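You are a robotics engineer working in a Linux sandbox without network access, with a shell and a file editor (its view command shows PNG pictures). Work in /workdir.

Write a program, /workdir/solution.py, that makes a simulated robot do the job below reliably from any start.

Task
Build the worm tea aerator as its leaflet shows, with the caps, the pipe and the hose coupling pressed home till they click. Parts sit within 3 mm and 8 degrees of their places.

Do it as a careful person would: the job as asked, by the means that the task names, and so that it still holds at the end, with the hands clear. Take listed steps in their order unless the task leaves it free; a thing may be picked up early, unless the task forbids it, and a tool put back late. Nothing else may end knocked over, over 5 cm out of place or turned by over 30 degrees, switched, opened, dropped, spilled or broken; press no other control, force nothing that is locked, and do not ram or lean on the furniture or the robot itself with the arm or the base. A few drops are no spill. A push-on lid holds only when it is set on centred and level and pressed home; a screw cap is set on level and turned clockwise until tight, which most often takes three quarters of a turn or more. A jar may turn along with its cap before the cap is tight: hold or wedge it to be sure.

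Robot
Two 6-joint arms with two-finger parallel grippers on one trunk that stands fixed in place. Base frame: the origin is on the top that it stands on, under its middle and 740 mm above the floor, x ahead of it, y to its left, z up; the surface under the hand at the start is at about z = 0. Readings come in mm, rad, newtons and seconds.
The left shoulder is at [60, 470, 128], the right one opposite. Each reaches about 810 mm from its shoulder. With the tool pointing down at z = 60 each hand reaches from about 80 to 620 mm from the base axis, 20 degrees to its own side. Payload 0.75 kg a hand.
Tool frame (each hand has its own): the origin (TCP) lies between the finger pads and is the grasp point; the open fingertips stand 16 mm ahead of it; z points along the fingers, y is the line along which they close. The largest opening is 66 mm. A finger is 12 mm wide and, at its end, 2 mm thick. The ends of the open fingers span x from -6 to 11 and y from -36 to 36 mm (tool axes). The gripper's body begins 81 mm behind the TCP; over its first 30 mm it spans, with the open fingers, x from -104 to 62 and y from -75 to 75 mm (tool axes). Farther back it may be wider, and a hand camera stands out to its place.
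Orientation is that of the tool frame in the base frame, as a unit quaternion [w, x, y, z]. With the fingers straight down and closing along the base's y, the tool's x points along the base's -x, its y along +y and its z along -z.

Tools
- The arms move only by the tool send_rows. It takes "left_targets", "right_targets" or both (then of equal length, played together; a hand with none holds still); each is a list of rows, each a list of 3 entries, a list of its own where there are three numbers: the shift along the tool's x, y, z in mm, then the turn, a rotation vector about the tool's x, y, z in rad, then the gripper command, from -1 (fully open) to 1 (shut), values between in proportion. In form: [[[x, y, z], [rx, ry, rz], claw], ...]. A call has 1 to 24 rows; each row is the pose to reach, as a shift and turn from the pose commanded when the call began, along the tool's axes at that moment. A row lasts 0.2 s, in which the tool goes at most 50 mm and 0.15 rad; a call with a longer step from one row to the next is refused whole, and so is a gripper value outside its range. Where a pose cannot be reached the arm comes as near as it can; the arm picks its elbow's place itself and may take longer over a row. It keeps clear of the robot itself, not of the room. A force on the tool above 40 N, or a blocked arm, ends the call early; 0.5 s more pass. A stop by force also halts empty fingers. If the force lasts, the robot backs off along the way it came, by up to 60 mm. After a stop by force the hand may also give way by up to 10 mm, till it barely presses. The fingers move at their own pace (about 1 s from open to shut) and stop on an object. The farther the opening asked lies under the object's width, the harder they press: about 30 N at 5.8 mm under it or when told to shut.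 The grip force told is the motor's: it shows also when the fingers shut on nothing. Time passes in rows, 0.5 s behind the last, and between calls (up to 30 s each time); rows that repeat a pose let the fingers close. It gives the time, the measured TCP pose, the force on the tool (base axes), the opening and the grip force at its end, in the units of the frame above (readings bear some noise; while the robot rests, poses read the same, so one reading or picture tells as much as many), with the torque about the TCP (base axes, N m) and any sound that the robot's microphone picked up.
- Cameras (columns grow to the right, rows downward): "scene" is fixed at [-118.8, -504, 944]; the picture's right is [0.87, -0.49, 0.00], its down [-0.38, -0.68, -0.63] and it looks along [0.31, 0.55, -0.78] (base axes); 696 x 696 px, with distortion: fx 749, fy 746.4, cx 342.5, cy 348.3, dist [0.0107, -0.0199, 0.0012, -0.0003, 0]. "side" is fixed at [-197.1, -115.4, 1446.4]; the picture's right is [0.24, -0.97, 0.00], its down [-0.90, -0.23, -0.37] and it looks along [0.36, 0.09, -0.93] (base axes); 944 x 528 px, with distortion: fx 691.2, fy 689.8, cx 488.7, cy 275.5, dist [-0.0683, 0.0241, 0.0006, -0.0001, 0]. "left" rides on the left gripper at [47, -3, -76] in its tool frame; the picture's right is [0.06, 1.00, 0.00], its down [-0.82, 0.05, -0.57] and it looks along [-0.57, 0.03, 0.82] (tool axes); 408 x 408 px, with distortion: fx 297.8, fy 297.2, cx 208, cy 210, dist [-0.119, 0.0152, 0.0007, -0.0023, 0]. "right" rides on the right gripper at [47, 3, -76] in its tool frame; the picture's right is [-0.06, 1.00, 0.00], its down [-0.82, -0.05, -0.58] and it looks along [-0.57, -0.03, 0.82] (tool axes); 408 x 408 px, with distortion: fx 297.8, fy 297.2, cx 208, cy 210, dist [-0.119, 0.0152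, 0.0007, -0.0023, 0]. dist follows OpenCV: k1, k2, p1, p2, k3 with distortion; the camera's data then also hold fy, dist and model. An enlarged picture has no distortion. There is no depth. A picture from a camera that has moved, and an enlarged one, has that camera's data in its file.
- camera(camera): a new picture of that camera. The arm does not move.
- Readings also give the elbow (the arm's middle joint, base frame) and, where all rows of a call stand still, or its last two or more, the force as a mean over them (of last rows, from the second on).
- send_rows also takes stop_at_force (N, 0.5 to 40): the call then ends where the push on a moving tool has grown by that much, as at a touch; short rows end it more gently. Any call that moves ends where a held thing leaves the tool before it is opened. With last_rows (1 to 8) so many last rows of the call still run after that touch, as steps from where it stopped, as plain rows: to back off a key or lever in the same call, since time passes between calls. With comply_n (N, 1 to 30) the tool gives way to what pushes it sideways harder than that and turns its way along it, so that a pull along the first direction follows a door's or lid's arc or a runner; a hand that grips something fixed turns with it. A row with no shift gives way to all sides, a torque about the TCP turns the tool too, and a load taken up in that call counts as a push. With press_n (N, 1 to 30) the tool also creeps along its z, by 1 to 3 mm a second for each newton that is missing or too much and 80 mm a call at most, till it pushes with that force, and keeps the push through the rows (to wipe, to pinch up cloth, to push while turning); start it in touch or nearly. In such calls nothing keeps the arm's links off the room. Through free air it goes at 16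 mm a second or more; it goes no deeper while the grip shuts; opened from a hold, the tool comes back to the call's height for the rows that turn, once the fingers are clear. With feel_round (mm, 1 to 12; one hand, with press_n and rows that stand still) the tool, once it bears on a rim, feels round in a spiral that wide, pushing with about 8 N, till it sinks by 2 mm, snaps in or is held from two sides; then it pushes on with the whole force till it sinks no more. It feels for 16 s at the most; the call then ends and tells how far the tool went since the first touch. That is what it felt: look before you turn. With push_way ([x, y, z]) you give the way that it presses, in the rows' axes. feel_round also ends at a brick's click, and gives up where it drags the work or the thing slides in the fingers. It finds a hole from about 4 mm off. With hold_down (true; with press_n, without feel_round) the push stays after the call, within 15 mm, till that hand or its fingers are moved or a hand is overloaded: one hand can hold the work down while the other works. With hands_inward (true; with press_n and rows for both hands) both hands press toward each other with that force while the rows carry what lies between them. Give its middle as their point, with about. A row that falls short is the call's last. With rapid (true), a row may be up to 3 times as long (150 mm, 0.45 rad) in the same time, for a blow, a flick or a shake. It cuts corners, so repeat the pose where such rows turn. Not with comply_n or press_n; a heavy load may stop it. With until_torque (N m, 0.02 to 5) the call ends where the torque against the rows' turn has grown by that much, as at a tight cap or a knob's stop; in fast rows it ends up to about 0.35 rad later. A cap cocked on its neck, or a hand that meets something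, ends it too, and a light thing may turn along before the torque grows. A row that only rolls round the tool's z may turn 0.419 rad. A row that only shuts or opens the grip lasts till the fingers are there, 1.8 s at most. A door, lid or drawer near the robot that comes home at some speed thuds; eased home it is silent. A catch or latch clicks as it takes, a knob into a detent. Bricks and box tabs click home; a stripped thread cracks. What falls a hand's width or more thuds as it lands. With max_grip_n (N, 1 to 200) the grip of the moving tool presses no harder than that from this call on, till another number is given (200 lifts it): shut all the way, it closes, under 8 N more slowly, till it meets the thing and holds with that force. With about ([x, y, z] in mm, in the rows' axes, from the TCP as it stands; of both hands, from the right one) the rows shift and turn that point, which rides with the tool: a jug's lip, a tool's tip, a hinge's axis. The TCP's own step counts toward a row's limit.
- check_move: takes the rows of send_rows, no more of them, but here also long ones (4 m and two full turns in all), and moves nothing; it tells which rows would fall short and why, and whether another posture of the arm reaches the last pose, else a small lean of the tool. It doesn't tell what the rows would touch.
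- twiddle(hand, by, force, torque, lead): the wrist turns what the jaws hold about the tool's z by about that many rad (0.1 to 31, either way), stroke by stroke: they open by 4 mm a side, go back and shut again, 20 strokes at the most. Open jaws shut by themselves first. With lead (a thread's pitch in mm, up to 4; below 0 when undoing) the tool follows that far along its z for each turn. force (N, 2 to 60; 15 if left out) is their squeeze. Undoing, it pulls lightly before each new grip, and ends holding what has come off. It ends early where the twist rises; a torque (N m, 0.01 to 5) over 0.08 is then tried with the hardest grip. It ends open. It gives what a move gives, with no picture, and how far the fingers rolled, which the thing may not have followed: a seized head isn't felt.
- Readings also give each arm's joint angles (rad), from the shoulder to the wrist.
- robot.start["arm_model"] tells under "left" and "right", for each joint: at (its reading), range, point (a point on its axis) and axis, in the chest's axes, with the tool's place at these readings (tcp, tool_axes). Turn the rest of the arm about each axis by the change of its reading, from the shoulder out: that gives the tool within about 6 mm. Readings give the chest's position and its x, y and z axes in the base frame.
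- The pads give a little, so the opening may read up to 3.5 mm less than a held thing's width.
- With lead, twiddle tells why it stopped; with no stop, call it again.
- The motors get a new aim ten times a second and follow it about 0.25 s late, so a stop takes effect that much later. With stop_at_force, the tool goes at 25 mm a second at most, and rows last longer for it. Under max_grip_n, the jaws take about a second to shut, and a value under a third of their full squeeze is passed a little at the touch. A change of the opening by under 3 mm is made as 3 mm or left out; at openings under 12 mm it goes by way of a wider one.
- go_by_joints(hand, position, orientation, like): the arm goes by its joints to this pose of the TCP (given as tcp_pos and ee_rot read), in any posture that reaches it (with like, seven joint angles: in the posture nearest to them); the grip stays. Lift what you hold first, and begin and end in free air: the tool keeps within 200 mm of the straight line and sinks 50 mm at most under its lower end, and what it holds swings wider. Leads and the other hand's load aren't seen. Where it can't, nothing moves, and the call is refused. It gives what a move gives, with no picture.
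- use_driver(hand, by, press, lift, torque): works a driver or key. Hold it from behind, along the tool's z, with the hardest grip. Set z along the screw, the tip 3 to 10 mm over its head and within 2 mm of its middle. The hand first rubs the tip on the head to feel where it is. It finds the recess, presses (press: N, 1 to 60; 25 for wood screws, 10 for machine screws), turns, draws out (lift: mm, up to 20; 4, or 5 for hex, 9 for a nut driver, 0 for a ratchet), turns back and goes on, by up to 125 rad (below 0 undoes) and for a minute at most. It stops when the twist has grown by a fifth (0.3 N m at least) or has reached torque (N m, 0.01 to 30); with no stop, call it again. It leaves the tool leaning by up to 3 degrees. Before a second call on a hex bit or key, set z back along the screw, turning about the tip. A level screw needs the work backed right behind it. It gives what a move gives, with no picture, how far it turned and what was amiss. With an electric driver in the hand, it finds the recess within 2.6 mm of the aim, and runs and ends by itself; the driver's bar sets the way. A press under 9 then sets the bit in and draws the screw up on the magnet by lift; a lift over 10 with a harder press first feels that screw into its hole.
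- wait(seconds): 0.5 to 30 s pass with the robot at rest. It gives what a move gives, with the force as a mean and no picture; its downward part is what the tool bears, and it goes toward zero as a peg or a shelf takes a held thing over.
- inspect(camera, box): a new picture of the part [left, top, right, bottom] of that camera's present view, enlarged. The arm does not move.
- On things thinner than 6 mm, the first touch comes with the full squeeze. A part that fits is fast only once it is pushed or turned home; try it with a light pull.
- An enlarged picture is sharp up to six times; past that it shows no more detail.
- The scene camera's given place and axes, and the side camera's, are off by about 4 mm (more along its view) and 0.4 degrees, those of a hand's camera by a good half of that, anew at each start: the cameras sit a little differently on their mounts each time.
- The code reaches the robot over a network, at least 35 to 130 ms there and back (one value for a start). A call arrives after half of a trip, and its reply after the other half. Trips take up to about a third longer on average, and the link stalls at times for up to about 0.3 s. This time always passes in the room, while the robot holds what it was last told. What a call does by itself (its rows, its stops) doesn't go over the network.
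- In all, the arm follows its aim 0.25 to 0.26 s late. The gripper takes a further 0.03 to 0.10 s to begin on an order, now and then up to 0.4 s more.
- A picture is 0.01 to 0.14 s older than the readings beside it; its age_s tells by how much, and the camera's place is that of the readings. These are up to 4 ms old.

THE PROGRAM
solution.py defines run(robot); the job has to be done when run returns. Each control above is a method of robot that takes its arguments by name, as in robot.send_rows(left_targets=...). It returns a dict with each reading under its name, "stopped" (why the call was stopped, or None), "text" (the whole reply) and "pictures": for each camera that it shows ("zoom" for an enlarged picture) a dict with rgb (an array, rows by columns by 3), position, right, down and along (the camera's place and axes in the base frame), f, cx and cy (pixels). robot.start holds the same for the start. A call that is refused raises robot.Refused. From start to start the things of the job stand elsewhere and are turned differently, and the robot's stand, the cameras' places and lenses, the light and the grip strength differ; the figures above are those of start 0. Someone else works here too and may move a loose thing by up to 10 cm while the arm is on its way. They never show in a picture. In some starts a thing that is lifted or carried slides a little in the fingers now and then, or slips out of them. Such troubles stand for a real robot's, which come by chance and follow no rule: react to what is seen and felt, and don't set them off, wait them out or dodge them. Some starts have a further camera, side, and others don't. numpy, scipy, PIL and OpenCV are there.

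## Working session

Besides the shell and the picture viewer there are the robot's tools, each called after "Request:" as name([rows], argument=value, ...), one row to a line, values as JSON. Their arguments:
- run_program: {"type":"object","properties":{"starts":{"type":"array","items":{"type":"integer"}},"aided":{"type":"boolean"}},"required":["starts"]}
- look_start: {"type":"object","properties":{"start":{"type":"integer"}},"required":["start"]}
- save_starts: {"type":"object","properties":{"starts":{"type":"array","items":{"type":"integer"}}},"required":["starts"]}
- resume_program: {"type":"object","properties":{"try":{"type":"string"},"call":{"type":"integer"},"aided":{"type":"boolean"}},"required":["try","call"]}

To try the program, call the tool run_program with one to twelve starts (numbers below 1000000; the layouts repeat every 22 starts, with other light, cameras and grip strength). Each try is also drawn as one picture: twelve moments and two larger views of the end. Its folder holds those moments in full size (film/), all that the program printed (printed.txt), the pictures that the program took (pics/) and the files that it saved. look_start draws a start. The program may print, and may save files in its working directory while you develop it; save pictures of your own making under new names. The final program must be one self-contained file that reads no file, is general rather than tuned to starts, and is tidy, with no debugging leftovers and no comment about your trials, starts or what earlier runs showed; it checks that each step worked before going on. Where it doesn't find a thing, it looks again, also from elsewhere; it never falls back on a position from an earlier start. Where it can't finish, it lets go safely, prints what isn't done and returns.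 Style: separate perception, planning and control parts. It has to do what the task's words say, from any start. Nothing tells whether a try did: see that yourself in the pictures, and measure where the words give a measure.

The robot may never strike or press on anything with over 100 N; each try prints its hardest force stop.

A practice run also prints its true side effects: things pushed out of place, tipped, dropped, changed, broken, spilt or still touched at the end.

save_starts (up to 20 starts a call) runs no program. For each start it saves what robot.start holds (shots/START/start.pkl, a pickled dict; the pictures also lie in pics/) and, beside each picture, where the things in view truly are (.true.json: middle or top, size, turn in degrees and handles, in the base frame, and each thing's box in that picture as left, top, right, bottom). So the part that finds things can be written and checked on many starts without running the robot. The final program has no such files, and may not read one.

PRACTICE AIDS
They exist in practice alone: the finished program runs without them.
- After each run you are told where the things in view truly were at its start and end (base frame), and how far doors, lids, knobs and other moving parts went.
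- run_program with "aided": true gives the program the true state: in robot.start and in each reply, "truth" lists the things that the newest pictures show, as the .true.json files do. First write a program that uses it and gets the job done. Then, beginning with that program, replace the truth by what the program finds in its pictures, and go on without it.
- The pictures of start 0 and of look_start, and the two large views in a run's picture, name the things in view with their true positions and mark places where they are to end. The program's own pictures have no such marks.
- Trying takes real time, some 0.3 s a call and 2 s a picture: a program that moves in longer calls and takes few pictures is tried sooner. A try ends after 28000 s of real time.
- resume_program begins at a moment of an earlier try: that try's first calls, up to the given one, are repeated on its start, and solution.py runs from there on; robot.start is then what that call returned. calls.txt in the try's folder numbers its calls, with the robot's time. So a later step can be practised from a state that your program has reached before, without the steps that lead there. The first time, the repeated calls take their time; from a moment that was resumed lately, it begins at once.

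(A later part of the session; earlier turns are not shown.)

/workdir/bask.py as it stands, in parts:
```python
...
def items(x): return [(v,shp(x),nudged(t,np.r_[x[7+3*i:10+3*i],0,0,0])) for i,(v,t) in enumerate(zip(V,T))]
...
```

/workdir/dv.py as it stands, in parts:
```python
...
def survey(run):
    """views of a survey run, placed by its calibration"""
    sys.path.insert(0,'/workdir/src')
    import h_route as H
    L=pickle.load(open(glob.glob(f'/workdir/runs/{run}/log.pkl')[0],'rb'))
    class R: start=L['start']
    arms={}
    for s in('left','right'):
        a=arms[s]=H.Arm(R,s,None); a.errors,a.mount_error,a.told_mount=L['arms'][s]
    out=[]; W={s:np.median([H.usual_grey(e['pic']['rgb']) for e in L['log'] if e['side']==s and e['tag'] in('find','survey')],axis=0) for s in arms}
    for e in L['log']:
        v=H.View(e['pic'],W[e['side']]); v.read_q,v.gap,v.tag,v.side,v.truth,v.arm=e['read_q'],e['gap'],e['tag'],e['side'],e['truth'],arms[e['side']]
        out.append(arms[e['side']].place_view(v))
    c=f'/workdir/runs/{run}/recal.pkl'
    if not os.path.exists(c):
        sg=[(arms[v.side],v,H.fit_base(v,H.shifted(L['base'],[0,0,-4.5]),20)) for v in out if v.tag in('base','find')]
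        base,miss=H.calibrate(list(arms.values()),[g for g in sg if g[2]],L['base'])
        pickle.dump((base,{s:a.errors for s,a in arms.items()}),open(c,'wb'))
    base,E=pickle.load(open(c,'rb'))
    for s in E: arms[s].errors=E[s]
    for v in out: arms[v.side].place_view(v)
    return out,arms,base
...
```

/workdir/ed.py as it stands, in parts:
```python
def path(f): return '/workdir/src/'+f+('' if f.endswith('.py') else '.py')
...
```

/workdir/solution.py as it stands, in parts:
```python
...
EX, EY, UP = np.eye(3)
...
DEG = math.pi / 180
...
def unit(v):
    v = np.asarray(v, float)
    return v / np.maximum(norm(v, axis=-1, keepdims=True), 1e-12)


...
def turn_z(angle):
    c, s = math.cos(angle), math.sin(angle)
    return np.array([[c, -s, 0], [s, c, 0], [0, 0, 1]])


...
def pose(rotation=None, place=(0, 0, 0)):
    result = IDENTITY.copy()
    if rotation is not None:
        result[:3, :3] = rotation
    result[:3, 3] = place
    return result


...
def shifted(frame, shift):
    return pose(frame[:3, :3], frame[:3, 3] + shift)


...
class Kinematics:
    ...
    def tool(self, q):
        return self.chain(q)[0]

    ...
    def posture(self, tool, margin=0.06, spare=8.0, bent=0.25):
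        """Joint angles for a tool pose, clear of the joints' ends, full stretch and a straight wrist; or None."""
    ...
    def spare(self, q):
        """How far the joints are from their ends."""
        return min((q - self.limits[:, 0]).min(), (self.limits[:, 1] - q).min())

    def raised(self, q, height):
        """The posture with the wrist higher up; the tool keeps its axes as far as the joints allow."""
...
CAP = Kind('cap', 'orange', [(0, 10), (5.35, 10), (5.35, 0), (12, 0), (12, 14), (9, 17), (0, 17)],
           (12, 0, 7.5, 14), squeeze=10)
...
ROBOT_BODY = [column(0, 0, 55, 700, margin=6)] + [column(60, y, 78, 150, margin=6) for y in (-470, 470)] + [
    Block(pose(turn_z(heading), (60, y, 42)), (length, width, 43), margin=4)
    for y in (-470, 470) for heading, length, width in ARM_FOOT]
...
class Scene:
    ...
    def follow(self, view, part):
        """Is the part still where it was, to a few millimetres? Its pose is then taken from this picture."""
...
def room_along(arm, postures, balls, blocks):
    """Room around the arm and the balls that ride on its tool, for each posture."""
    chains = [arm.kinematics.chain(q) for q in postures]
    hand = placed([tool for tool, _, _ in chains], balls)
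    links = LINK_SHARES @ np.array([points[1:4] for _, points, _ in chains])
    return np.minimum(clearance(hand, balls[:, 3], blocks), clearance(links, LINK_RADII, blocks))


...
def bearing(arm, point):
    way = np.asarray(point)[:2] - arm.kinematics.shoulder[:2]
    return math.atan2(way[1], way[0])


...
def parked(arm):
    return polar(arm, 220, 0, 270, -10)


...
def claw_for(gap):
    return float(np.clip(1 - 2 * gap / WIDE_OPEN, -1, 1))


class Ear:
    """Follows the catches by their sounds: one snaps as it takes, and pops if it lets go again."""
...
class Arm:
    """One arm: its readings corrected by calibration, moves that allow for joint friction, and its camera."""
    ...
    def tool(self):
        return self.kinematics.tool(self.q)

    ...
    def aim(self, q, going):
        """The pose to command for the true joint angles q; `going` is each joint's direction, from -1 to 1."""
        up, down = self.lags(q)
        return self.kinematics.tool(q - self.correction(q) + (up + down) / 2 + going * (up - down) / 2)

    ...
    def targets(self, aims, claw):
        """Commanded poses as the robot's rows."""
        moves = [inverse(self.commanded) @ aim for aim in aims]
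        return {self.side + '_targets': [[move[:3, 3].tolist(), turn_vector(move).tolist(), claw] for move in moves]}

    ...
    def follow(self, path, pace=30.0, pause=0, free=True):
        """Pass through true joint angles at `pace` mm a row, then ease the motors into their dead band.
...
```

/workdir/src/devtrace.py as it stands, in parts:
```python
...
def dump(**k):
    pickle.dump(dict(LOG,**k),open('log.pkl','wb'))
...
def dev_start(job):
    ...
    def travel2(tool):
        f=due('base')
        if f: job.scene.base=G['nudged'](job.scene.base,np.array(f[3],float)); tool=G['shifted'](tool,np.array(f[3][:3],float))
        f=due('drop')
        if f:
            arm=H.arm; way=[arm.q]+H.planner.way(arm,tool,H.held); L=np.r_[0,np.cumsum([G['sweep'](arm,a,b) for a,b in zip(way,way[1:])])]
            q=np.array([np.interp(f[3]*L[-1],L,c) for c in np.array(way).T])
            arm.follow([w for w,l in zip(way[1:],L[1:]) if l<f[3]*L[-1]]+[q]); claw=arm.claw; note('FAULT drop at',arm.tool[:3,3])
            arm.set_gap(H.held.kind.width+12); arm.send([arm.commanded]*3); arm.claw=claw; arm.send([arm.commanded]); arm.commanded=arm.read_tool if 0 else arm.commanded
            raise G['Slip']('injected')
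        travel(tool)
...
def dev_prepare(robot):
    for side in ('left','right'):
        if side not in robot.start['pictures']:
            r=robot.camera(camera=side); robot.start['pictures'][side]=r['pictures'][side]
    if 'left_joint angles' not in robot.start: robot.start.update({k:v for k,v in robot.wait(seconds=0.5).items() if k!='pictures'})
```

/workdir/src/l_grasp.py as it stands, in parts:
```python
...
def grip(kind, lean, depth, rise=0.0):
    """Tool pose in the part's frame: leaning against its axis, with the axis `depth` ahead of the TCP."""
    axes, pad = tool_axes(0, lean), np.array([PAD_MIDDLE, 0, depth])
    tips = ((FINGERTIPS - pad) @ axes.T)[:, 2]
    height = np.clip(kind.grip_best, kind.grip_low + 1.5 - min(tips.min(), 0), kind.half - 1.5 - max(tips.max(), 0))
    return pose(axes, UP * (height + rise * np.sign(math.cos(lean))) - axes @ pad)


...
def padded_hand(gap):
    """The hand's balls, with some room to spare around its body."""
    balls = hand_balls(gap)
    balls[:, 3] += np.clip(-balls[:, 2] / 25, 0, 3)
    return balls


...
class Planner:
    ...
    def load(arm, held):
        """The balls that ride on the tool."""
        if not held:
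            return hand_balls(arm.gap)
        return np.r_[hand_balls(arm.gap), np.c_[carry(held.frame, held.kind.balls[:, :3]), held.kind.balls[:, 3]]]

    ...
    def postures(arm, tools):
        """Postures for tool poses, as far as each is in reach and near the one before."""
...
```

```bash
cd /workdir && sed -n '288,345p' runs/020_start32/trace.txt | cut -c1-200; echo; awk '$1>=818 && $1<=832' runs/029_start32/trace.txt | cut -c1-220 | awk '{k=$0; sub(/^ *[0-9.]+ c[0-9]+ v[0-9]+/,"",k); if(k==p) n++; else {if(p!="") print n"x"p; n=1; p=k}} END{print n"x"p}' | head -40
```

```text
 666.1 c365 v98    check_move left hand would fall short: row 10, 12 (row 10: the arm would meet the robot's body; short by 38.0 mm and 0.01
 666.1 c365 v98    check_move left hand would fall short: row 10, 12 (row 10: the arm would meet the robot's body; short by 38.0 mm and 0.01
 666.1 c365 v98 take cap [176.41 441.72   8.5 ] [0.02 0.   1.  ] left lean -24.00 cost 4.29 
 675.0 c368 v99    check_move left hand would fall short: row 10 (row 10: the arm would meet the robot's body; short by 38.0 mm and 0.017 ra
 675.0 c368 v99    check_move left hand would fall short: row 10 (row 10: the arm would meet the robot's body; short by 35.0 mm and 0.017 ra
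 675.0 c368 v99    check_move left hand would fall short: row 9, 10, 11, 12 (row 9: joint 6 at its end (1 is at the shoulder); short by 6.0 
 675.0 c368 v99    check_move left hand would fall short: row 10 (row 10: the arm would meet the robot's body; short by 40.0 mm and 0.017 ra
 675.0 c368 v99    check_move left hand would fall short: row 10 (row 10: the arm would meet the robot's body; short by 40.0 mm and 0.017 ra
 675.0 c368 v99    check_move left hand would fall short: row 10 (row 10: the arm would meet the robot's body; short by 35.0 mm and 0.017 ra
 675.0 c368 v99    check_move left hand would fall short: row 10 (row 10: the arm would meet the robot's body; short by 35.0 mm and 0.017 ra
 675.0 c368 v99    check_move left hand would fall short: row 9, 10, 11, 12 (row 9: joint 6 at its end (1 is at the shoulder); short by 6.0 
 675.0 c368 v99    check_move left hand would fall short: row 10 (row 10: the arm would meet the robot's body; short by 38.0 mm and 0.017 ra
 675.0 c368 v99    check_move left hand would fall short: row 10 (row 10: the arm would meet the robot's body; short by 35.0 mm and 0.017 ra
 675.0 c368 v99    check_move left hand would fall short: row 9, 10, 11, 12 (row 9: joint 6 at its end (1 is at the shoulder); short by 6.0 
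 675.0 c368 v99    check_move left hand would fall short: row 10 (row 10: the arm would meet the robot's body; short by 40.0 mm and 0.017 ra
 675.0 c368 v99    check_move left hand would fall short: row 10 (row 10: the arm would meet the robot's body; short by 40.0 mm and 0.017 ra
 675.0 c368 v99    check_move left hand would fall short: row 10 (row 10: the arm would meet the robot's body; short by 35.0 mm and 0.017 ra
 675.0 c368 v99    check_move left hand would fall short: row 10 (row 10: the arm would meet the robot's body; short by 35.0 mm and 0.017 ra
 675.0 c368 v99    check_move left hand would fall short: row 9, 10, 11, 12 (row 9: joint 6 at its end (1 is at the shoulder); short by 6.0 
 675.0 c368 v99    check_move left hand would fall short: row 10 (row 10: the arm would meet the robot's body; short by 38.0 mm and 0.017 ra
 675.0 c368 v99    check_move left hand would fall short: row 10 (row 10: the arm would meet the robot's body; short by 40.0 mm and 0.017 ra
 675.0 c368 v99    check_move left hand would fall short: row 10 (row 10: the arm would meet the robot's body; short by 35.0 mm and 0.017 ra
 675.0 c368 v99    check_move left hand would fall short: row 10 (row 10: the arm would meet the robot's body; short by 35.0 mm and 0.017 ra
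 675.0 c368 v99    check_move left hand would fall short: row 10 (row 10: the arm would meet the robot's body; short by 35.0 mm and 0.017 ra
 675.0 c368 v99    check_move left hand would fall short: row 9, 10, 11, 12 (row 9: joint 6 at its end (1 is at the shoulder); short by 6.0 
 675.0 c368 v99    check_move left hand would fall short: row 9, 10, 11, 12 (row 9: joint 6 at its end (1 is at the shoulder); short by 6.0 
 675.0 c368 v99    check_move left hand would fall short: row 9, 10, 11, 12 (row 9: joint 6 at its end (1 is at the shoulder); short by 6.0 
 675.0 c368 v99    check_move left hand would fall short: row 10 (row 10: the arm would meet the robot's body; short by 40.0 mm and 0.017 ra
 675.0 c368 v99 take cap [177.1  442.05   8.14] [ 0.01 -0.    1.  ] NO PLAN staging
 679.7 c370 v100    check_move left hand would fall short: row 10 (row 10: the arm would meet the robot's body; short by 36.0 mm and 0.017 ra
 679.7 c370 v100    check_move every row is in reach
 679.7 c370 v100    check_move left hand would fall short: row 9, 10, 11, 12 (row 9: joint 6 at its end (1 is at the shoulder); short by 6.0 
 679.7 c370 v100    check_move left hand would fall short: row 10 (row 10: the arm would meet the robot's body; short by 40.0 mm and 0.017 ra
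 679.7 c370 v100    check_move left hand would fall short: row 10 (row 10: the arm would meet the robot's body; short by 40.0 mm and 0.017 ra
 690.7 c373 v101    follow 0.93 0.92 0.93 73 [ 0.86 -0.45 -0.56]
 690.7 c373 v101    near look [ 0.86 -0.45 -0.87] 0.00 lean -24.00
 696.0 c375 v101    grasp miss [1.52 0.07 0.5 ]
 697.6 c376 v101    grasp miss [ 0.96 -0.36  0.36]
 698.6 c377 v101    gap 22.40 squeeze 29.60
 701.9 c378 v101    seating lean -23.72 drop 0.00 q [-1.19  0.67  1.04 -0.    1.85  0.  ] cost 2.17
 706.9 c380 v102    held 0.88 77 [-0.64  0.18 -0.6  -0.02  1.09 -0.01]
 706.9 c380 v102    base 0.65 169 [ 1.02 -1.1   0.49 -0.    0.29  0.04]
 706.9 c380 v102    over seat [-1.44 -2.54 20.42]
 709.2 c382 v103    held 0.88 77 [ 0.09  0.02 -0.1  -0.11  0.19 -0.05]
 709.2 c382 v103    base 0.67 164 [ 0.14 -0.18  0.44 -0.03  0.29  0.04]
 709.2 c382 v103    over seat [-0.02 -0.47  8.45]
 717.3 c387 v103    settled [ 1.12 -0.9   5.23]
 719.6 c388 v103    sunk [ 0.49 -0.21 -7.42] force [-0.9  1.3  0.4] sight [ 0.06 -0.06 -1.  ]
 722.4 c390 v103    press 8 [ 0.13 -0.24  1.67] [-0.27 -0.01 -0.13] force [-0.8  1.3  6.9]
 723.5 c391 v103    [left send_rows] heard: snap
 723.5 c391 v103    press 14 [-0.21  0.31  0.49] [-0.09  0.01 -0.03] force [-1.3  2.5 11.8]
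 724.9 c392 v103    down 0.00 [-0.1   0.3   0.48] force [-4.4  8.6 -8.6]
 730.6 c396 v104    base 0.60 381 [-0.92  1.48  1.19 -0.08  0.19 -0.08]
 730.6 c396 v104    check 0.81 0.87 69 [ 0.38  0.03  0.27 -0.16 -0.34  0.  ]
 730.6 c396 v104 done cap True 0.27
 730.6 c396 v104 take pipe [ 328.75 -370.     91.5 ] [0. 0. 1.] right lean 10.00 cost 0.08 
 737.3 c399 v105    follow 0.81 0.82 0.72 87 [ 0.23 -0.29 -1.76]
 740.4 c401 v106    follow 0.86 0.89 0.78 129 [-0.06 -0.54  1.93]

1x    base 0.61 427 [-0.41  0.22  0.14 -0.    0.35  0.28]
1x    check 0.78 0.89 69 [ 0.31  0.35 -0.19 -0.05 -0.26  0.  ]
1x done cap True -0.19
1x    check_move left hand would fall short: row 10 (row 10: the arm would meet the robot's body; short by 37.0 mm and 0.017 ra
1x    check_move every row is in reach
2x    check_move left hand would fall short: row 10, 12 (row 10: the arm would meet the robot's body; short by 37.0 mm and 0.01
1x    check_move left hand would fall short: row 10 (row 10: the arm would meet the robot's body; short by 37.0 mm and 0.017 ra
1x take cap [176.47 441.53   8.5 ] [ 0.02 -0.    1.  ] left lean -24.00 cost 4.27 
1x    check_move left hand would fall short: row 10 (row 10: the arm would meet the robot's body; short by 36.0 mm and 0.017 ra
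1x    check_move left hand would fall short: row 10 (row 10: the arm would meet the robot's body; short by 35.0 mm and 0.017 ra
1x    check_move left hand would fall short: row 9, 10, 11, 12 (row 9: joint 6 at its end (1 is at the shoulder); short by 6.0 
2x    check_move left hand would fall short: row 10 (row 10: the arm would meet the robot's body; short by 40.0 mm and 0.017 ra
2x    check_move left hand would fall short: row 10 (row 10: the arm would meet the robot's body; short by 35.0 mm and 0.017 ra
1x    check_move left hand would fall short: row 9, 10, 11, 12 (row 9: joint 6 at its end (1 is at the shoulder); short by 6.0 
1x    check_move left hand would fall short: row 10 (row 10: the arm would meet the robot's body; short by 36.0 mm and 0.017 ra
1x    check_move left hand would fall short: row 10 (row 10: the arm would meet the robot's body; short by 35.0 mm and 0.017 ra
1x    check_move left hand would fall short: row 9, 10, 11, 12 (row 9: joint 6 at its end (1 is at the shoulder); short by 6.0 
2x    check_move left hand would fall short: row 10 (row 10: the arm would meet the robot's body; short by 40.0 mm and 0.017 ra
2x    check_move left hand would fall short: row 10 (row 10: the arm would meet the robot's body; short by 35.0 mm and 0.017 ra
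1x    check_move left hand would fall short: row 9, 10, 11, 12 (row 9: joint 6 at its end (1 is at the shoulder); short by 6.0 
1x    check_move left hand would fall short: row 10 (row 10: the arm would meet the robot's body; short by 36.0 mm and 0.017 ra
1x    check_move left hand would fall short: row 10 (row 10: the arm would meet the robot's body; short by 38.0 mm and 0.017 ra
2x    check_move left hand would fall short: row 10 (row 10: the arm would meet the robot's body; short by 35.0 mm and 0.017 ra
1x    check_move left hand would fall short: row 10 (row 10: the arm would meet the robot's body; short by 34.0 mm and 0.017 ra
3x    check_move left hand would fall short: row 9, 10, 11, 12 (row 9: joint 6 at its end (1 is at the shoulder); short by 6.0 
1x    check_move left hand would fall short: row 10 (row 10: the arm would meet the robot's body; short by 40.0 mm and 0.017 ra
1x take cap [177.12 442.54   7.78] [ 0.02 -0.01  1.  ] NO PLAN staging
1x    check_move left hand would fall short: row 10 (row 10: the arm would meet the robot's body; short by 36.0 mm and 0.017 ra
1x    check_move left hand would fall short: row 10 (row 10: the arm would meet the robot's body; short by 35.0 mm and 0.017 ra
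1x    check_move left hand would fall short: row 9, 10, 11, 12 (row 9: joint 6 at its end (1 is at the shoulder); short by 6.0 
2x    check_move left hand would fall short: row 10 (row 10: the arm would meet the robot's body; short by 40.0 mm and 0.017 ra
1x    check_move left hand would fall short: row 10 (row 10: the arm would meet the robot's body; short by 34.0 mm and 0.017 ra
1x    check_move left hand would fall short: row 10 (row 10: the arm would meet the robot's body; short by 35.0 mm and 0.017 ra
1x    check_move left hand would fall short: row 9, 10, 11, 12 (row 9: joint 6 at its end (1 is at the shoulder); short by 6.0 
1x    check_move left hand would fall short: row 10 (row 10: the arm would meet the robot's body; short by 36.0 mm and 0.017 ra
1x    check_move left hand would fall short: row 10 (row 10: the arm would meet the robot's body; short by 35.0 mm and 0.017 ra
1x    check_move left hand would fall short: row 9, 10, 11, 12 (row 9: joint 6 at its end (1 is at the shoulder); short by 6.0 
2x    check_move left hand would fall short: row 10 (row 10: the arm would meet the robot's body; short by 40.0 mm and 0.017 ra
1x    check_move left hand would fall short: row 10 (row 10: the arm would meet the robot's body; short by 34.0 mm and 0.017 ra
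1x    check_move left hand would fall short: row 10 (row 10: the arm would meet the robot's body; short by 35.0 mm and 0.017 ra
```

View /workdir/runs/029_start32/film.png

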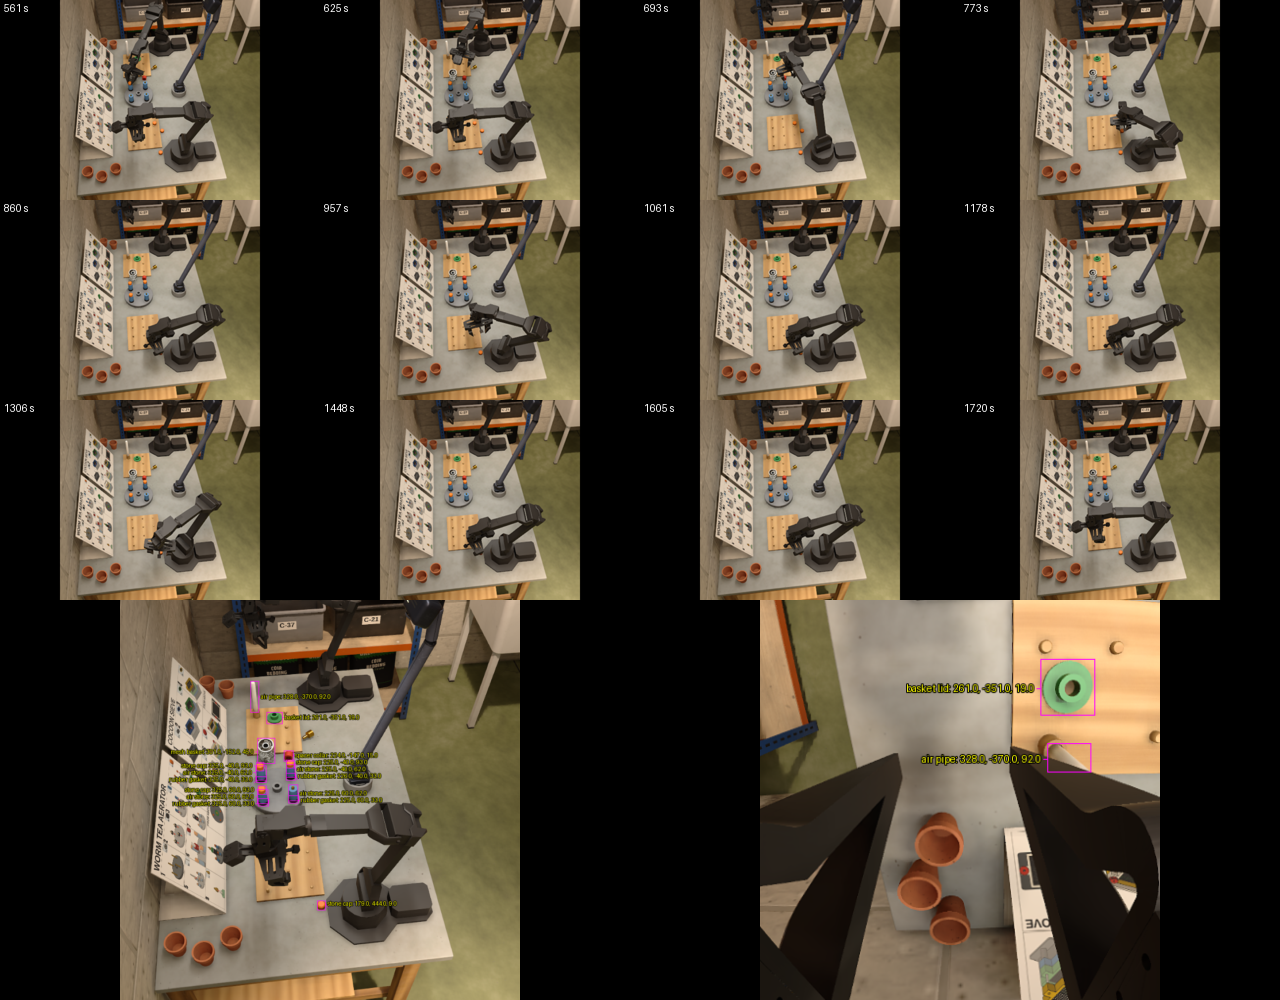

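```bash
cd /workdir && cat tmp/replay.py | head -60; cat src/h_route.py; grep -n "ROBOT_BODY" -B3 -A8 src/i_furniture.py src/e_gripper.py src/a_geometry.py | head -80; cat plan1.py
```

```text
import sys; sys.path.insert(0,'/workdir')
from lg import *
import f_arm, i_furniture
def rebuild(name):
    R=Run(name); L=R.L
    st=pickle.load(open('/workdir/shots/0/start.pkl','rb'))
    class Rb:
        start=st; Refused=ValueError; check_move=staticmethod(lambda **k:{"text":""})
    arms=[Arm(Rb,k,None) for k in('left','right')]
    for a in arms: a.errors,a.mount_error,a.told_mount=L['arms'][a.side]; a.read_q=a.kinematics.posture(parked(a))
    A={a.side:a for a in arms}
    n=int([l for l in open(R.dir+'/trace.txt') if ' survey ' in l][0].split()[2][1:])+1
    V=[R.view(i) for i in range(n)]
    for v in V: v.arm=A[v.side]; v.arm.place_view(v)
    V=[v for v in V if v.dist.any() and v.marks or v.dist.any() and v.tool[2,3]>240]
    sc=Scene(); sc.furnish(V)
    return R,sc,arms
from g_calibrate import *  # DEV

# ======================================================================================
# Planning: ways through free air
# ======================================================================================

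# Balls along the upper arm and the forearm: their shares of shoulder, elbow and wrist, and their radii.
LINK_SHARES = np.r_[np.linspace((1, 0, 0), (0, 1, 0), 7)[3:], np.linspace((0, 1, 0), (0, 0, 1), 8)[1:]]
LINK_RADII = np.array([35, 35, 38, 45, 40, 35, 35, 35, 38, 38, 38], float)


def room_along(arm, postures, balls, blocks):
    """Room around the arm and the balls that ride on its tool, for each posture."""
    chains = [arm.kinematics.chain(q) for q in postures]
    hand = placed([tool for tool, _, _ in chains], balls)
    links = LINK_SHARES @ np.array([points[1:4] for _, points, _ in chains])
    return np.minimum(clearance(hand, balls[:, 3], blocks), clearance(links, LINK_RADII, blocks))


def sweep(arm, a, b):
    """About how far the hand travels between two postures."""
    reach = norm((arm.kinematics.tool(a)[:3, 3] + arm.kinematics.tool(b)[:3, 3]) / 2 - arm.kinematics.shoulder)
    return norm((b - a) * [reach + 40, reach, 420, 220, 220, 130])


def route(arm, goal, balls, blocks, margin):
    """Postures to pass on a clear way to the goal, lowest way first; None if there is no such way."""
    start, kinematics = arm.q, arm.kinematics
    ends = room_along(arm, [start, goal], balls, blocks)
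    known = {}

    def clear(a, b):
        key = a.tobytes() + b.tobytes()
        if key not in known:
            postures = np.linspace(a, b, int(sweep(arm, a, b) / 14) + 2)
            needed = [min(margin, ends[0] - 1.5 + 0.1 * sweep(arm, start, q), ends[1] - 1.5 + 0.1 * sweep(arm, q, goal))
                      for q in postures]
            known[key] = np.all(room_along(arm, postures, balls, blocks) >= needed)
        return known[key]

    heights = sorted(itertools.product((0, 35, 70, 120, 180, 260), repeat=2), key=sum)
    for detour in (False, True):
        for first, second in heights:
            way = [start, kinematics.raised(start, first) if first else start,
                   kinematics.raised(goal, second) if second else goal, goal]
            if detour:
                middle = (way[1] + way[2]) / 2
                way.insert(2, np.r_[middle[0], -0.6, 1.7, middle[3:]])
            legs = [(a, b) for a, b in zip(way, way[1:]) if a is not b]
            if all(clear(a, b) for a, b in sorted(legs, key=lambda leg: sweep(arm, *leg))):
                return [b for _, b in legs]
    return None


def viewing_pose(arm, point, distance, heading, lean, off_axis=0.0):
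    """Tool pose from which the camera sees the point, `off_axis` toward the picture's free upper half."""
    axes = tool_axes(heading, lean)
    sight = arm.mount[:3, :3] @ [0, -math.sin(off_axis), math.cos(off_axis)]
    return pose(axes, point - axes @ (arm.mount[:3, 3] + distance * sight))


def bearing(arm, point):
    way = np.asarray(point)[:2] - arm.kinematics.shoulder[:2]
    return math.atan2(way[1], way[0])


def polar(arm, reach, degrees, height, lean):
    """A tool pose given by its reach and bearing from the arm's shoulder, mirrored for the right arm."""
    heading = degrees * DEG * np.sign(arm.kinematics.shoulder[1])
    return pose(tool_axes(heading, lean * DEG), arm.kinematics.shoulder * [1, 1, 0] + reach * level(heading) + UP * height)


def parked(arm):
    return polar(arm, 220, 0, 270, -10)
from det import *
from l_grasp import *
def scene(s):
    f='tmp/scene%d.pkl'%s
    if not os.path.exists(f):
        sc,V,arms,t=build(s)
        sg=[(v,fit_base(v,sc.base_shape,sc.base,20)) for v in V if v.tag in('base','find')]
        sc.calibrate(list(arms.values()),[Sighting(v,f,True) for v,f in sg if f])
        for v in V: arms[v.side].place_view(v)
        S=[v for v in V if v.tag in('survey','find')]
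        pickle.dump(dict(base=sc.base,boards=[(b.frame,b.pegs is LARGE_PEGS) for b in find_boards(S)],leaf=find_leaflets(S),pots=find_pots(S),loose=[(p.kind.name,p.frame) for p in sc.loose],arms={k:(a.errors,a.mount_error,a.told_mount) for k,a in arms.items()}),open(f,'wb'))
    D=pickle.load(open(f,'rb')); sc=Scene(); K={st[0].kind.name:st[0].kind for st in STEPS}
    sc.base,sc.leaflets,sc.pots=D['base'],D['leaf'],D['pots']; sc.boards=[Board(f,LARGE_PEGS if l else SMALL_PEGS) for f,l in D['boards']]
    sc.loose=[Part(K[n],f) for n,f in D['loose'] if abs(f[1,3])<590]
    sc.loose+=[Part(PIPE,pose(None,carry(b.frame,HOLDER)+UP*91.5)) for b in sc.boards if b.pegs is LARGE_PEGS]
    class R:
        start=start(s); Refused=ValueError; check_move=staticmethod(lambda **k:{"text":""})
    arms=[Arm(R,k,None) for k in('left','right')]
    for a in arms:
        a.errors,a.mount_error,a.told_mount=D['arms'][a.side]
        a.read_q=a.kinematics.posture(pose(tool_axes(0,-10*DEG),a.kinematics.shoulder*[1,1,0]+[220,0,270]))
    return sc,arms
if __name__=='__main__':
  for s in map(int,sys.argv[1:]):
    sc,arms=scene(s); P=Planner(sc,arms); t=time.time(); out=[]
    for seats in STEPS:
        kind=seats[0].kind; o=[]
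        for seat in sorted(seats,key=lambda st:-norm(carry(sc.base,st.frame[:3,3])-arms[0].kinematics.shoulder)):
            parts=[p for p in sc.loose if p.kind is kind]
            pl=P.direct(parts,seat)
            if pl is None: o.append('NONE(%s)'%','.join('%d'%(angle_between(p.axis,UP)/DEG) for p in parts)); parts and sc.loose.remove(max(parts,key=lambda p:angle_between(p.axis,UP)))
            else:
                sc.loose.remove(pl.part); pu=P.seating(pl.arm,seat,pl.grip)
                o.append('%s l%d c%.1f d%d'%(pl.arm.side[0],round(pl.lean/DEG),pl.cost,pu.drop))
            sc.set_built(seat)
        out.append(kind.name[:4]+': '+', '.join(o))
    print(s,'%.0fs'%(time.time()-t),' | '.join(out))
```

```bash
cd /workdir && cat src/e_gripper.py; sed -n '100,188p' src/a_geometry.py; grep "check_move" runs/029_start32/trace.txt | head -3; python3 - <<'E'
import json,glob,numpy as np
for s in range(20):
    f=sorted(glob.glob(f'/workdir/shots/{s}/pics/*.true.json'))
    T={}
    for g in f:
        for t in json.load(open(g))['things']:
            if 'centre' in t: T[tuple(t['centre'])]=t
    near=sorted((min(np.hypot(c[0]-60,c[1]-470),np.hypot(c[0]-60,c[1]+470)),t['name'],c,t['tilt']) for c,t in T.items())[:2]
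    print(s,[(round(d),n,c,ti) for d,n,c,ti in near])
E
```

```text
from d_parts import *  # DEV

# ======================================================================================
# Model of the gripper and of obstacles
# ======================================================================================

WIDE_OPEN = 66.0


class FingerEdges:
    """The fingers' outline as their camera sees it, in the tool frame; fits like a Shape."""
    paints = ['black']
    lines = (((6, 0, 15.5), (-1.7, 0, 15.6), (0, -1, 0), 6),
             ((-2.5, 0.2, 13.5), (-20, 5.1, -35), (0, -1, 0), 40),
             ((8.4, 3.0, 14), (15.25, 17.5, -20), (0.8, 0.4, 0.4), 25))

    def __init__(self, gap):
        found = []
        for start, end, normal, count in self.lines:
            points = np.linspace(start, end, count + 2)[1:-1] + EY * gap / 2
            half = np.c_[points, np.tile(np.r_[unit(np.subtract(end, start)), normal], (count, 1))]
            found += [half, half * np.tile([1, -1, 1], 3)]
        self.found = np.concatenate(found)

    def edges(self, eye, spacing):
        count = len(self.found)
        return self.found[:, :3], self.found[:, 3:6], self.found[:, 6:], np.ones(count, bool), np.zeros(count, int)


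def cover_fingers(view, tool, gap):
    """Mark the pixels that the camera's own fingers hide."""
    blade = [(6, 0, 15.7), (-1.7, 0, 15.7), (8, 2.2, 16), (-1.7, 2.2, 16), (-26, 6.8, -52), (21, 29, -45), (25, 3, -47)]
    knuckle = [(x, t, z) for x, z in ((10, -47), (26, -46), (32, -54), (32, -64), (0, -70)) for t in (2.5, 30)]
    mask = np.zeros((view.height, view.width), np.uint8)
    for piece, side in itertools.product((blade, knuckle), (1, -1)):
        corners = carry(tool, (np.array(piece) + EY * gap / 2) * [1, side, 1])
        local = view.local(corners)
        hull = corners[cv2.convexHull((local[:, :2] / local[:, 2:]).astype(np.float32), returnPoints=False)[:, 0]]
        border = np.concatenate([np.linspace(a, b, 12) for a, b in zip(hull, np.roll(hull, -1, 0))])
        cv2.fillPoly(mask, [view.pixels(border).round().astype(np.int32)], 1)
    margin = 2 * int(1.5 + 0.35 * view.scale(tool[:3, 3])) + 1
    view.covered = cv2.dilate(mask, np.ones((margin, margin), np.uint8)).astype(np.float32)


def finger_balls():
    """Balls (x, y, z, radius) that fill one finger, y counted from its inner face."""
    balls = []
    for z in (15, 12.5, 9.5, 6, 2, -3, -9, -16, -24, -33, -43, -55, -68):
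        back = 16 - z
        radius = min(1.1 + 0.17 * back, 13)
        low, high = max(-2.7 - 0.36 * back, -27) + radius, min(6.8 + 0.33 * back, 32) - radius
        balls += [(x, radius + 0.05 * back, z, radius) for x in np.linspace(low, high, 4)]
    return np.array(balls)


FINGER_BALLS = finger_balls()
BODY_BALLS = np.array(
    [(x, y, -95, 15) for x in (-12, 12) for y in np.linspace(-62, 62, 8)]                   # rail
    + [(53, 0, -84, 13), (35, 0, -92, 10)]                                                  # camera in use
    + [(x, y, z, 15) for x, z in ((-92, -107), (-72, -115), (-94, -118), (-50, -122)) for y in (-10, 10)]
    + [(0, 0, z, 37) for z in (-130, -160, -195)], float)


def hand_balls(gap):
    finger = FINGER_BALLS + [0, gap / 2, 0, 0]
    return np.r_[finger, finger * [1, -1, 1, 1], BODY_BALLS]


class Block:
    """An obstacle: a box, or with two half sizes a cylinder along the frame's z; `margin` is kept from it."""

    def __init__(self, frame, half, margin=0.0):
        self.back, self.half, self.margin = inverse(frame), np.array(half, float), margin
        self.middle, self.size = frame[:3, 3], norm(half) + margin

    def distance(self, points):
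        local = np.abs(carry(self.back, points))
        if len(self.half) == 2:
            local = np.stack([np.hypot(local[..., 0], local[..., 1]), local[..., 2]], -1)
        beyond = local - self.half
        return norm(np.maximum(beyond, 0), axis=-1) + np.minimum(beyond.max(-1), 0) - self.margin


def column(x, y, radius, top, margin=0.0, foot=0.0):
    return Block(pose(None, (x, y, (foot + top) / 2)), (radius, (top - foot) / 2), margin)


def clearance(points, radii, blocks, enough=25.0):
    """Least room around each set of balls (the last axis but one), counted up to `enough`."""
    radii = np.broadcast_to(radii, points.shape[:-1])
    least = np.full(radii.shape, enough)
    low, high = points.reshape(-1, 3).min(0), points.reshape(-1, 3).max(0)
    middles, sizes = np.array([block.middle for block in blocks]), np.array([block.size for block in blocks])
    within = norm(np.clip(middles, low, high) - middles, axis=1) < sizes + radii.max() + enough
    for block in itertools.compress(blocks, within):
        near = ((points - block.middle) ** 2).sum(-1) < (block.size + radii + enough) ** 2
        if near.any():
            least[near] = np.minimum(least[near], block.distance(points[near]) - radii[near])
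    return least.min(-1)


def placed(frames, balls):
    """Centres of the balls for each of several frames."""
    frames = np.asarray(frames)
    return balls[:, :3] @ frames[:, :3, :3].transpose(0, 2, 1) + frames[:, None, :3, 3]
    return pose(swing(UP, unit(axis)), place)


def framed(place, axis, toward):
    """Pose with z along the axis and x as near to `toward` as may be."""
    side = unit(np.cross(axis, toward))
    return pose(np.c_[np.cross(side, axis), side, axis], place)


def level(heading):
    return np.array([math.cos(heading), math.sin(heading), 0.0])


def tool_axes(heading, lean):
    """Tool pointing down, then leaning its fingers out along the heading (camera side low)."""
    return turn_z(heading) @ turn_y(math.pi - lean)


TOOL_IN_HAND = turn_y(math.pi / 2)


class Kinematics:
    """One arm: waist, shoulder, elbow and a three-axis wrist. Angles have the same sense for both arms."""

    def __init__(self, model, chest):
        used = [0, 1, 3, 4, 5, 6]
        point, axis = np.array(model['point']), np.array(model['axis'])
        tcp, at = np.array(model['tcp']), np.array(model['at'])
        self.sense = np.ones(6)
        self.sense[0] = np.sign(axis[0][2])
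        self.sense[3] = np.sign(axis[4] @ (point[5] - point[3]))
        self.sense[5] = np.sign(axis[6] @ (tcp - point[5]))
        self.limits = np.sort(np.array(model['range'])[used] * self.sense[:, None], axis=1)
        self.shoulder = point[1] + chest
        upper = point[3] - point[1]
        self.upper, self.fore, self.hand = norm(upper), norm(point[5] - point[3]), norm(tcp - point[5])
        self.bend = math.atan2(upper @ level(at[0] * self.sense[0]), upper[2]) - at[1]
        self.used = used

    def from_readings(self, angles):
        return np.array(angles)[self.used] * self.sense

    def chain(self, q):
        """Tool pose, and a point and the axis of each joint."""
        waist, lift = turn_z(q[0]), q[1] + self.bend
        side = waist[:, 1]
        elbow = self.shoulder + waist @ (math.sin(lift) * self.upper, 0, math.cos(lift) * self.upper)
        fore = waist @ turn_y(q[1] + q[2] - math.pi / 2)
        wrist = elbow + fore[:, 0] * self.fore
        hand = fore @ turn_x(q[3]) @ turn_y(q[4])
        tool = pose(hand @ turn_x(q[5]) @ TOOL_IN_HAND, wrist + hand[:, 0] * self.hand)
        points = np.array([self.shoulder, self.shoulder, elbow, wrist, wrist, wrist])
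        return tool, points, np.array([UP, side, side, fore[:, 0], hand[:, 1], hand[:, 0]])

    def tool(self, q):
        return self.chain(q)[0]

    def shoulder_and_elbow(self, reach):
        """Elbow-up angles that put the wrist at `reach` from the shoulder."""
        span = norm(reach)
        inner = math.acos((self.upper ** 2 + self.fore ** 2 - span ** 2) / (2 * self.upper * self.fore))
        lift = math.acos((self.upper ** 2 + span ** 2 - self.fore ** 2) / (2 * self.upper * span))
        return math.acos(reach[2] / span) - lift - self.bend, math.pi - inner + self.bend

    def posture(self, tool, margin=0.06, spare=8.0, bent=0.25):
        """Joint angles for a tool pose, clear of the joints' ends, full stretch and a straight wrist; or None."""
        reach = tool[:3, 3] - tool[:3, 2] * self.hand - self.shoulder
        if not 60 < norm(reach) < self.upper + self.fore - spare:
            return None
        waist = math.atan2(reach[1], reach[0])
        shoulder, elbow = self.shoulder_and_elbow(reach)
        m = turn_y(math.pi / 2 - shoulder - elbow) @ turn_z(-waist) @ tool[:3, :3] @ TOOL_IN_HAND.T
        pitch = math.acos(min(1.0, max(-1.0, m[0, 0])))
        q = np.array([waist, shoulder, elbow, math.atan2(m[1, 0], -m[2, 0]), pitch, math.atan2(m[0, 1], m[0, 2])])
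        return q if pitch > bent and self.spare(q) > margin else None

    def spare(self, q):
        """How far the joints are from their ends."""
        return min((q - self.limits[:, 0]).min(), (self.limits[:, 1] - q).min())

    def raised(self, q, height):
        """The posture with the wrist higher up; the tool keeps its axes as far as the joints allow."""
        tool, points, _ = self.chain(q)
        reach = points[3] + UP * height - self.shoulder
        reach *= min(1.0, (self.upper + self.fore - 15) / norm(reach))
        same = self.posture(shifted(tool, self.shoulder + reach - points[3]))
        if same is not None and np.abs(same - q)[3:].max() < 1.0:
            return same
        return np.r_[q[0], self.shoulder_and_elbow(reach), q[3:]]
 767.6 c119 v43    check_move every row is in reach
 767.6 c119 v43    check_move every row is in reach
 767.6 c119 v43    check_move every row is in reach
0 [(145, 'stone cap', (201.0, 436.0, 9.0), 0), (160, 'stone cap', (196.0, 386.0, 9.0), 0)]
1 [(232, 'stone cap', (289.0, 435.0, 9.0), 0), (303, 'basket lid', (252.0, -236.0, 17.0), 16)]
2 [(202, 'basket lid', (209.0, -333.0, 16.0), 13), (223, 'stone cap', (269.0, 393.0, 9.0), 0)]
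3 [(158, 'stone cap', (211.0, 424.0, 9.0), 0), (183, 'stone cap', (197.0, 348.0, 9.0), 0)]
4 [(194, 'stone cap', (155.0, 301.0, 13.0), 29), (202, 'stone cap', (216.0, 341.0, 18.0), 0)]
5 [(174, 'stone cap', (215.0, 392.0, 9.0), 0), (257, 'stone cap', (197.0, 252.0, 9.0), 0)]
6 [(189, 'stone cap', (202.0, 346.0, 9.0), 0), (201, 'basket lid', (201.0, -327.0, 17.0), 16)]
7 [(187, 'spacer collar', (228.0, -388.0, 20.0), 0), (193, 'stone cap', (231.0, 381.0, 9.0), 0)]
8 [(224, 'stone cap', (224.0, 317.0, 18.0), 0), (284, 'stone cap', (176.0, 211.0, 9.0), 180)]
9 [(213, 'stone cap', (253.0, 379.0, 9.0), 0), (261, 'stone cap', (281.0, 332.0, 18.0), 0)]
10 [(122, 'stone cap', (179.0, 444.0, 9.0), 0), (195, 'stone cap', (152.0, 298.0, 9.0), 0)]
11 [(231, 'basket lid', (256.0, -348.0, 16.0), 14), (237, 'stone cap', (279.0, 380.0, 9.0), 0)]
12 [(205, 'spacer collar', (249.0, -390.0, 11.0), 0), (236, 'stone cap', (246.0, 324.0, 9.0), 0)]
13 [(197, 'stone cap', (248.0, 411.0, 9.0), 0), (255, 'stone cap', (250.0, 300.0, 9.0), 0)]
14 [(200, 'stone cap', (260.0, 479.0, 9.0), 0), (203, 'stone cap', (248.0, 393.0, 12.0), 90)]
15 [(166, 'basket lid', (215.0, -411.0, 19.0), 0), (264, 'spacer collar', (273.0, -314.0, 20.0), 0)]
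16 [(131, 'stone cap', (190.0, 452.0, 18.0), 0), (210, 'stone cap', (147.0, 279.0, 9.0), 0)]
17 [(195, 'stone cap', (246.0, 413.0, 9.0), 0), (228, 'stone cap', (249.0, 343.0, 9.0), 0)]
18 [(186, 'stone cap', (229.0, 393.0, 9.0), 0), (213, 'basket lid', (232.0, -345.0, 19.0), 0)]
19 [(221, 'stone cap', (251.0, 358.0, 9.0), 0), (241, 'spacer collar', (293.0, -408.0, 11.0), 0)]
```

```bash
cd /workdir && grep -n "ROBOT_BODY =" -B2 -A5 src/*.py; grep -n " 666.1 s" runs/020_start32/calls.txt | head -3; cat > tmp/exp_body.py <<'E'
import sys,pickle,os,json
sys.path.insert(0,'/workdir/src')
from l_grasp import *
import devtrace
def run(robot):
    devtrace.dev_prepare(robot)
    L=pickle.load(open('/workdir/runs/020_start32/log.pkl','rb'))
    i=[k for k,c in enumerate(L['calls']) if c['t']<666.2 and c['side']=='left' and 'commanded' in c][-1]
    arm=Arm(robot,'left',Ear()); arm.commanded=L['calls'][i]['commanded']
    arm.errors,arm.mount_error,arm.told_mount=L['arms']['left']
    arm.follow([arm.kinematics.raised(arm.q,80),arm.kinematics.posture(parked(arm))])
    K=arm.kinematics; out=[]
    def ask(postures):
        over=K.raised(postures[0],120)
        aims=[arm.aim(q,np.zeros(6)) for q in (*np.linspace(arm.q,over,6)[1:],*postures)]
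        r=robot.check_move(**arm.targets(aims,claw_for(37)))
        return r['text']
    c=np.array([177,442.5,8.5]); b=bearing(arm,c)
    for lean in (-59,-52,-45,-36,-24,-12,0,10,20,30,38,45,52,59):
        for hd in range(-180,180,15):
            frame=pose(turn_z(b+hd*DEG),c); tool=frame@grip(CAP,lean*DEG,9)
            q=K.posture(tool,margin=0.02)
            if q is None: continue
            back=unit(0.25*UP-tool[:3,2])
            way=[K.posture(shifted(tool,back*d),margin=0.02) for d in (42,20,0)]
            if any(w is None for w in way): continue
            room=room_along(arm,way,padded_hand(37),ROBOT_BODY)
            if room.min()<-45: continue
            t=ask(way)
            out.append(dict(lean=lean,hd=hd,room=room,text=t,q=q,spare=min(K.spare(w) for w in way)))
            print(lean,hd,room.round(0),'spare %.2f'%out[-1]['spare'],q.round(2),t[:150].replace('\n',' '),flush=True)
    pickle.dump(out,open('out.pkl','wb'))
E
cp tmp/exp_body.py solution.py
```

```text
src/k_scene.py-9-POT = Shape((0, 0, 'orange', [(0, 0), (28, 0), (38, 60), (0, 60)]))
src/k_scene.py-10-ARM_FOOT = ((0, 106, 55), (0.9, 109, 45), (-0.9, 109, 45), (math.pi / 2, 100, 40))      # an octagon, as four boxes
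src/k_scene.py:11:ROBOT_BODY = [column(0, 0, 55, 700, margin=6)] + [column(60, y, 78, 150, margin=6) for y in (-470, 470)] + [
src/k_scene.py-12-    Block(pose(turn_z(heading), (60, y, 42)), (length, width, 43), margin=4)
src/k_scene.py-13-    for y in (-470, 470) for heading, length, width in ARM_FOOT]
src/k_scene.py-14-
src/k_scene.py-15-
src/k_scene.py-16-def footprint(view, shape, frame):
374:374 666.1 s send_rows
375:375 666.1 s camera
```

Request:
resume_program(try="020_start32", call=375)

```text
start 32: the program ran to its end; ended at 681 s after 178 calls; force stops 0; side effects: none; picture: runs/030_start32/film.png
truly, at the start (base frame, mm): rubber gasket middle [340.0, 221.0, 15.0], turned -119.0 degrees; air stone middle [286.0, 443.0, 23.0], turned -175.0 degrees; rubber gasket middle [246.0, 208.0, 15.0], turned 158.0 degrees; air stone middle [409.0, 286.0, 14.0], turned -88.0 degrees; rubber gasket middle [343.0, 453.0, 6.0], turned 79.0 degrees; air stone middle [413.0, 360.0, 23.0], turned -165.0 degrees; rubber gasket middle [409.0, 418.0, 6.0], turned 5.0 degrees; air stone middle [370.0, 154.0, 23.0], turned -133.0 degrees; spacer collar middle [224.0, -147.0, 15.0], turned -10.0 degrees; mesh basket middle [301.0, -152.0, 45.0], turned -39.0 degrees; basket lid middle [261.0, -351.0, 19.0], turned 154.0 degrees; stone cap middle [179.0, 444.0, 9.0], turned -119.0 degrees; stone cap middle [152.0, 298.0, 9.0], turned 102.0 degrees; stone cap middle [193.0, 243.0, 18.0], turned 27.0 degrees; stone cap middle [174.0, 172.0, 18.0], turned 167.0 degrees; air pipe middle [328.0, -370.0, 92.0], turned -91.0 degrees
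truly, at the end (base frame, mm): rubber gasket middle [325.0, -40.0, 33.0], turned -97.0 degrees; air stone middle [325.0, 60.0, 62.0], turned 135.0 degrees; rubber gasket middle [225.0, -40.0, 33.0], turned 141.0 degrees; air stone middle [225.0, 60.0, 62.0], turned 68.0 degrees; rubber gasket middle [325.0, 60.0, 33.0], turned 16.0 degrees; air stone middle [225.0, -40.0, 62.0], turned 141.0 degrees; rubber gasket middle [225.0, 60.0, 33.0], turned -25.0 degrees; air stone middle [325.0, -40.0, 62.0], turned -136.0 degrees; spacer collar middle [224.0, -147.0, 15.0], turned -10.0 degrees; mesh basket middle [301.0, -152.0, 45.0], turned -39.0 degrees; basket lid middle [261.0, -351.0, 19.0], turned 154.0 degrees; stone cap middle [179.0, 444.0, 9.0], turned -119.0 degrees; stone cap middle [325.0, 60.0, 93.0], turned -133.0 degrees; stone cap middle [225.0, -40.0, 93.0], turned 30.0 degrees; stone cap middle [325.0, -40.0, 94.0], turned 142.0 degrees; air pipe middle [328.0, -370.0, 92.0], turned -91.0 degrees
no clear posture reaches the last
52 105 [-12. -19. -25.] spare 0.13 [-1.    0.16  2.57  0.44  1.27 -2.93] left hand would fall short: row 6, 7, 8 (row 6: the arm would meet the robot's body; short by 49.0 mm and 0.017 rad; no clear posture reaches the last
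52 120 [ -7. -14. -20.] spare 0.10 [-0.84  0.2   2.5   0.35  1.32 -2.95] left hand would fall short: row 7, 8 (row 7: the arm would meet the robot's body; short by 16.0 mm and 0.0 rad; no clear posture reaches the last pose
52 135 [  0.  -8. -15.] spare 0.06 [-0.69  0.23  2.44  0.26  1.36 -2.99] left hand would fall short: row 7, 8 (row 7: the arm would meet the robot's body; short by 8.0 mm and 0.0 rad; no clear posture reaches the last pose 
59 -135 [ 16.   2. -11.] spare 0.04 [ 0.24  0.33  2.39 -0.27  1.43  3.01] left hand would fall short: row 7, 8 (row 7: the arm would meet the robot's body; short by 13.0 mm and 0.0 rad; no clear posture reaches the last pose
59 -120 [  8.  -3. -14.] spare 0.07 [ 0.4   0.31  2.45 -0.36  1.39  2.99] left hand would fall short: row 6, 7, 8 (row 6: the arm would meet the robot's body; short by 57.0 mm and 0.017 rad; no clear posture reaches the last
59 -105 [ -2. -10. -17.] spare 0.08 [ 0.57  0.27  2.53 -0.44  1.33  2.97] left hand would fall short: row 6, 7, 8 (row 6: the arm would meet the robot's body; short by 58.0 mm and 0.017 rad; no clear posture reaches the last
59 -90 [-22. -28. -32.] spare 0.08 [ 0.75  0.24  2.61 -0.53  1.28  2.97] left hand would fall short: row 6, 7, 8 (row 6: the arm would meet the robot's body; short by 59.0 mm and 0.017 rad; no clear posture reaches the last
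59 90 [-19. -27. -34.] spare 0.08 [-1.21  0.24  2.61  0.53  1.28 -2.97] left hand would fall short: row 6, 7, 8 (row 6: the arm would meet the robot's body; short by 53.0 mm and 0.017 rad; no clear posture reaches the last
59 105 [-10. -17. -24.] spare 0.08 [-1.03  0.27  2.53  0.44  1.33 -2.97] left hand would fall short: row 6, 7, 8 (row 6: the arm would meet the robot's body; short by 53.0 mm and 0.017 rad; no clear posture reaches the last
59 120 [ -4. -12. -19.] spare 0.07 [-0.87  0.31  2.45  0.36  1.39 -2.99] left hand would fall short: row 7, 8 (row 7: the arm would meet the robot's body; short by 12.0 mm and 0.0 rad; no clear posture reaches the last pose
59 135 [  3.  -7. -15.] spare 0.04 [-0.7   0.33  2.39  0.27  1.43 -3.01] left hand would fall short: row 8 (row 8: the arm would meet the robot's body; short by 19.0 mm and 0.0 rad; no clear posture reaches the last pose fr
```

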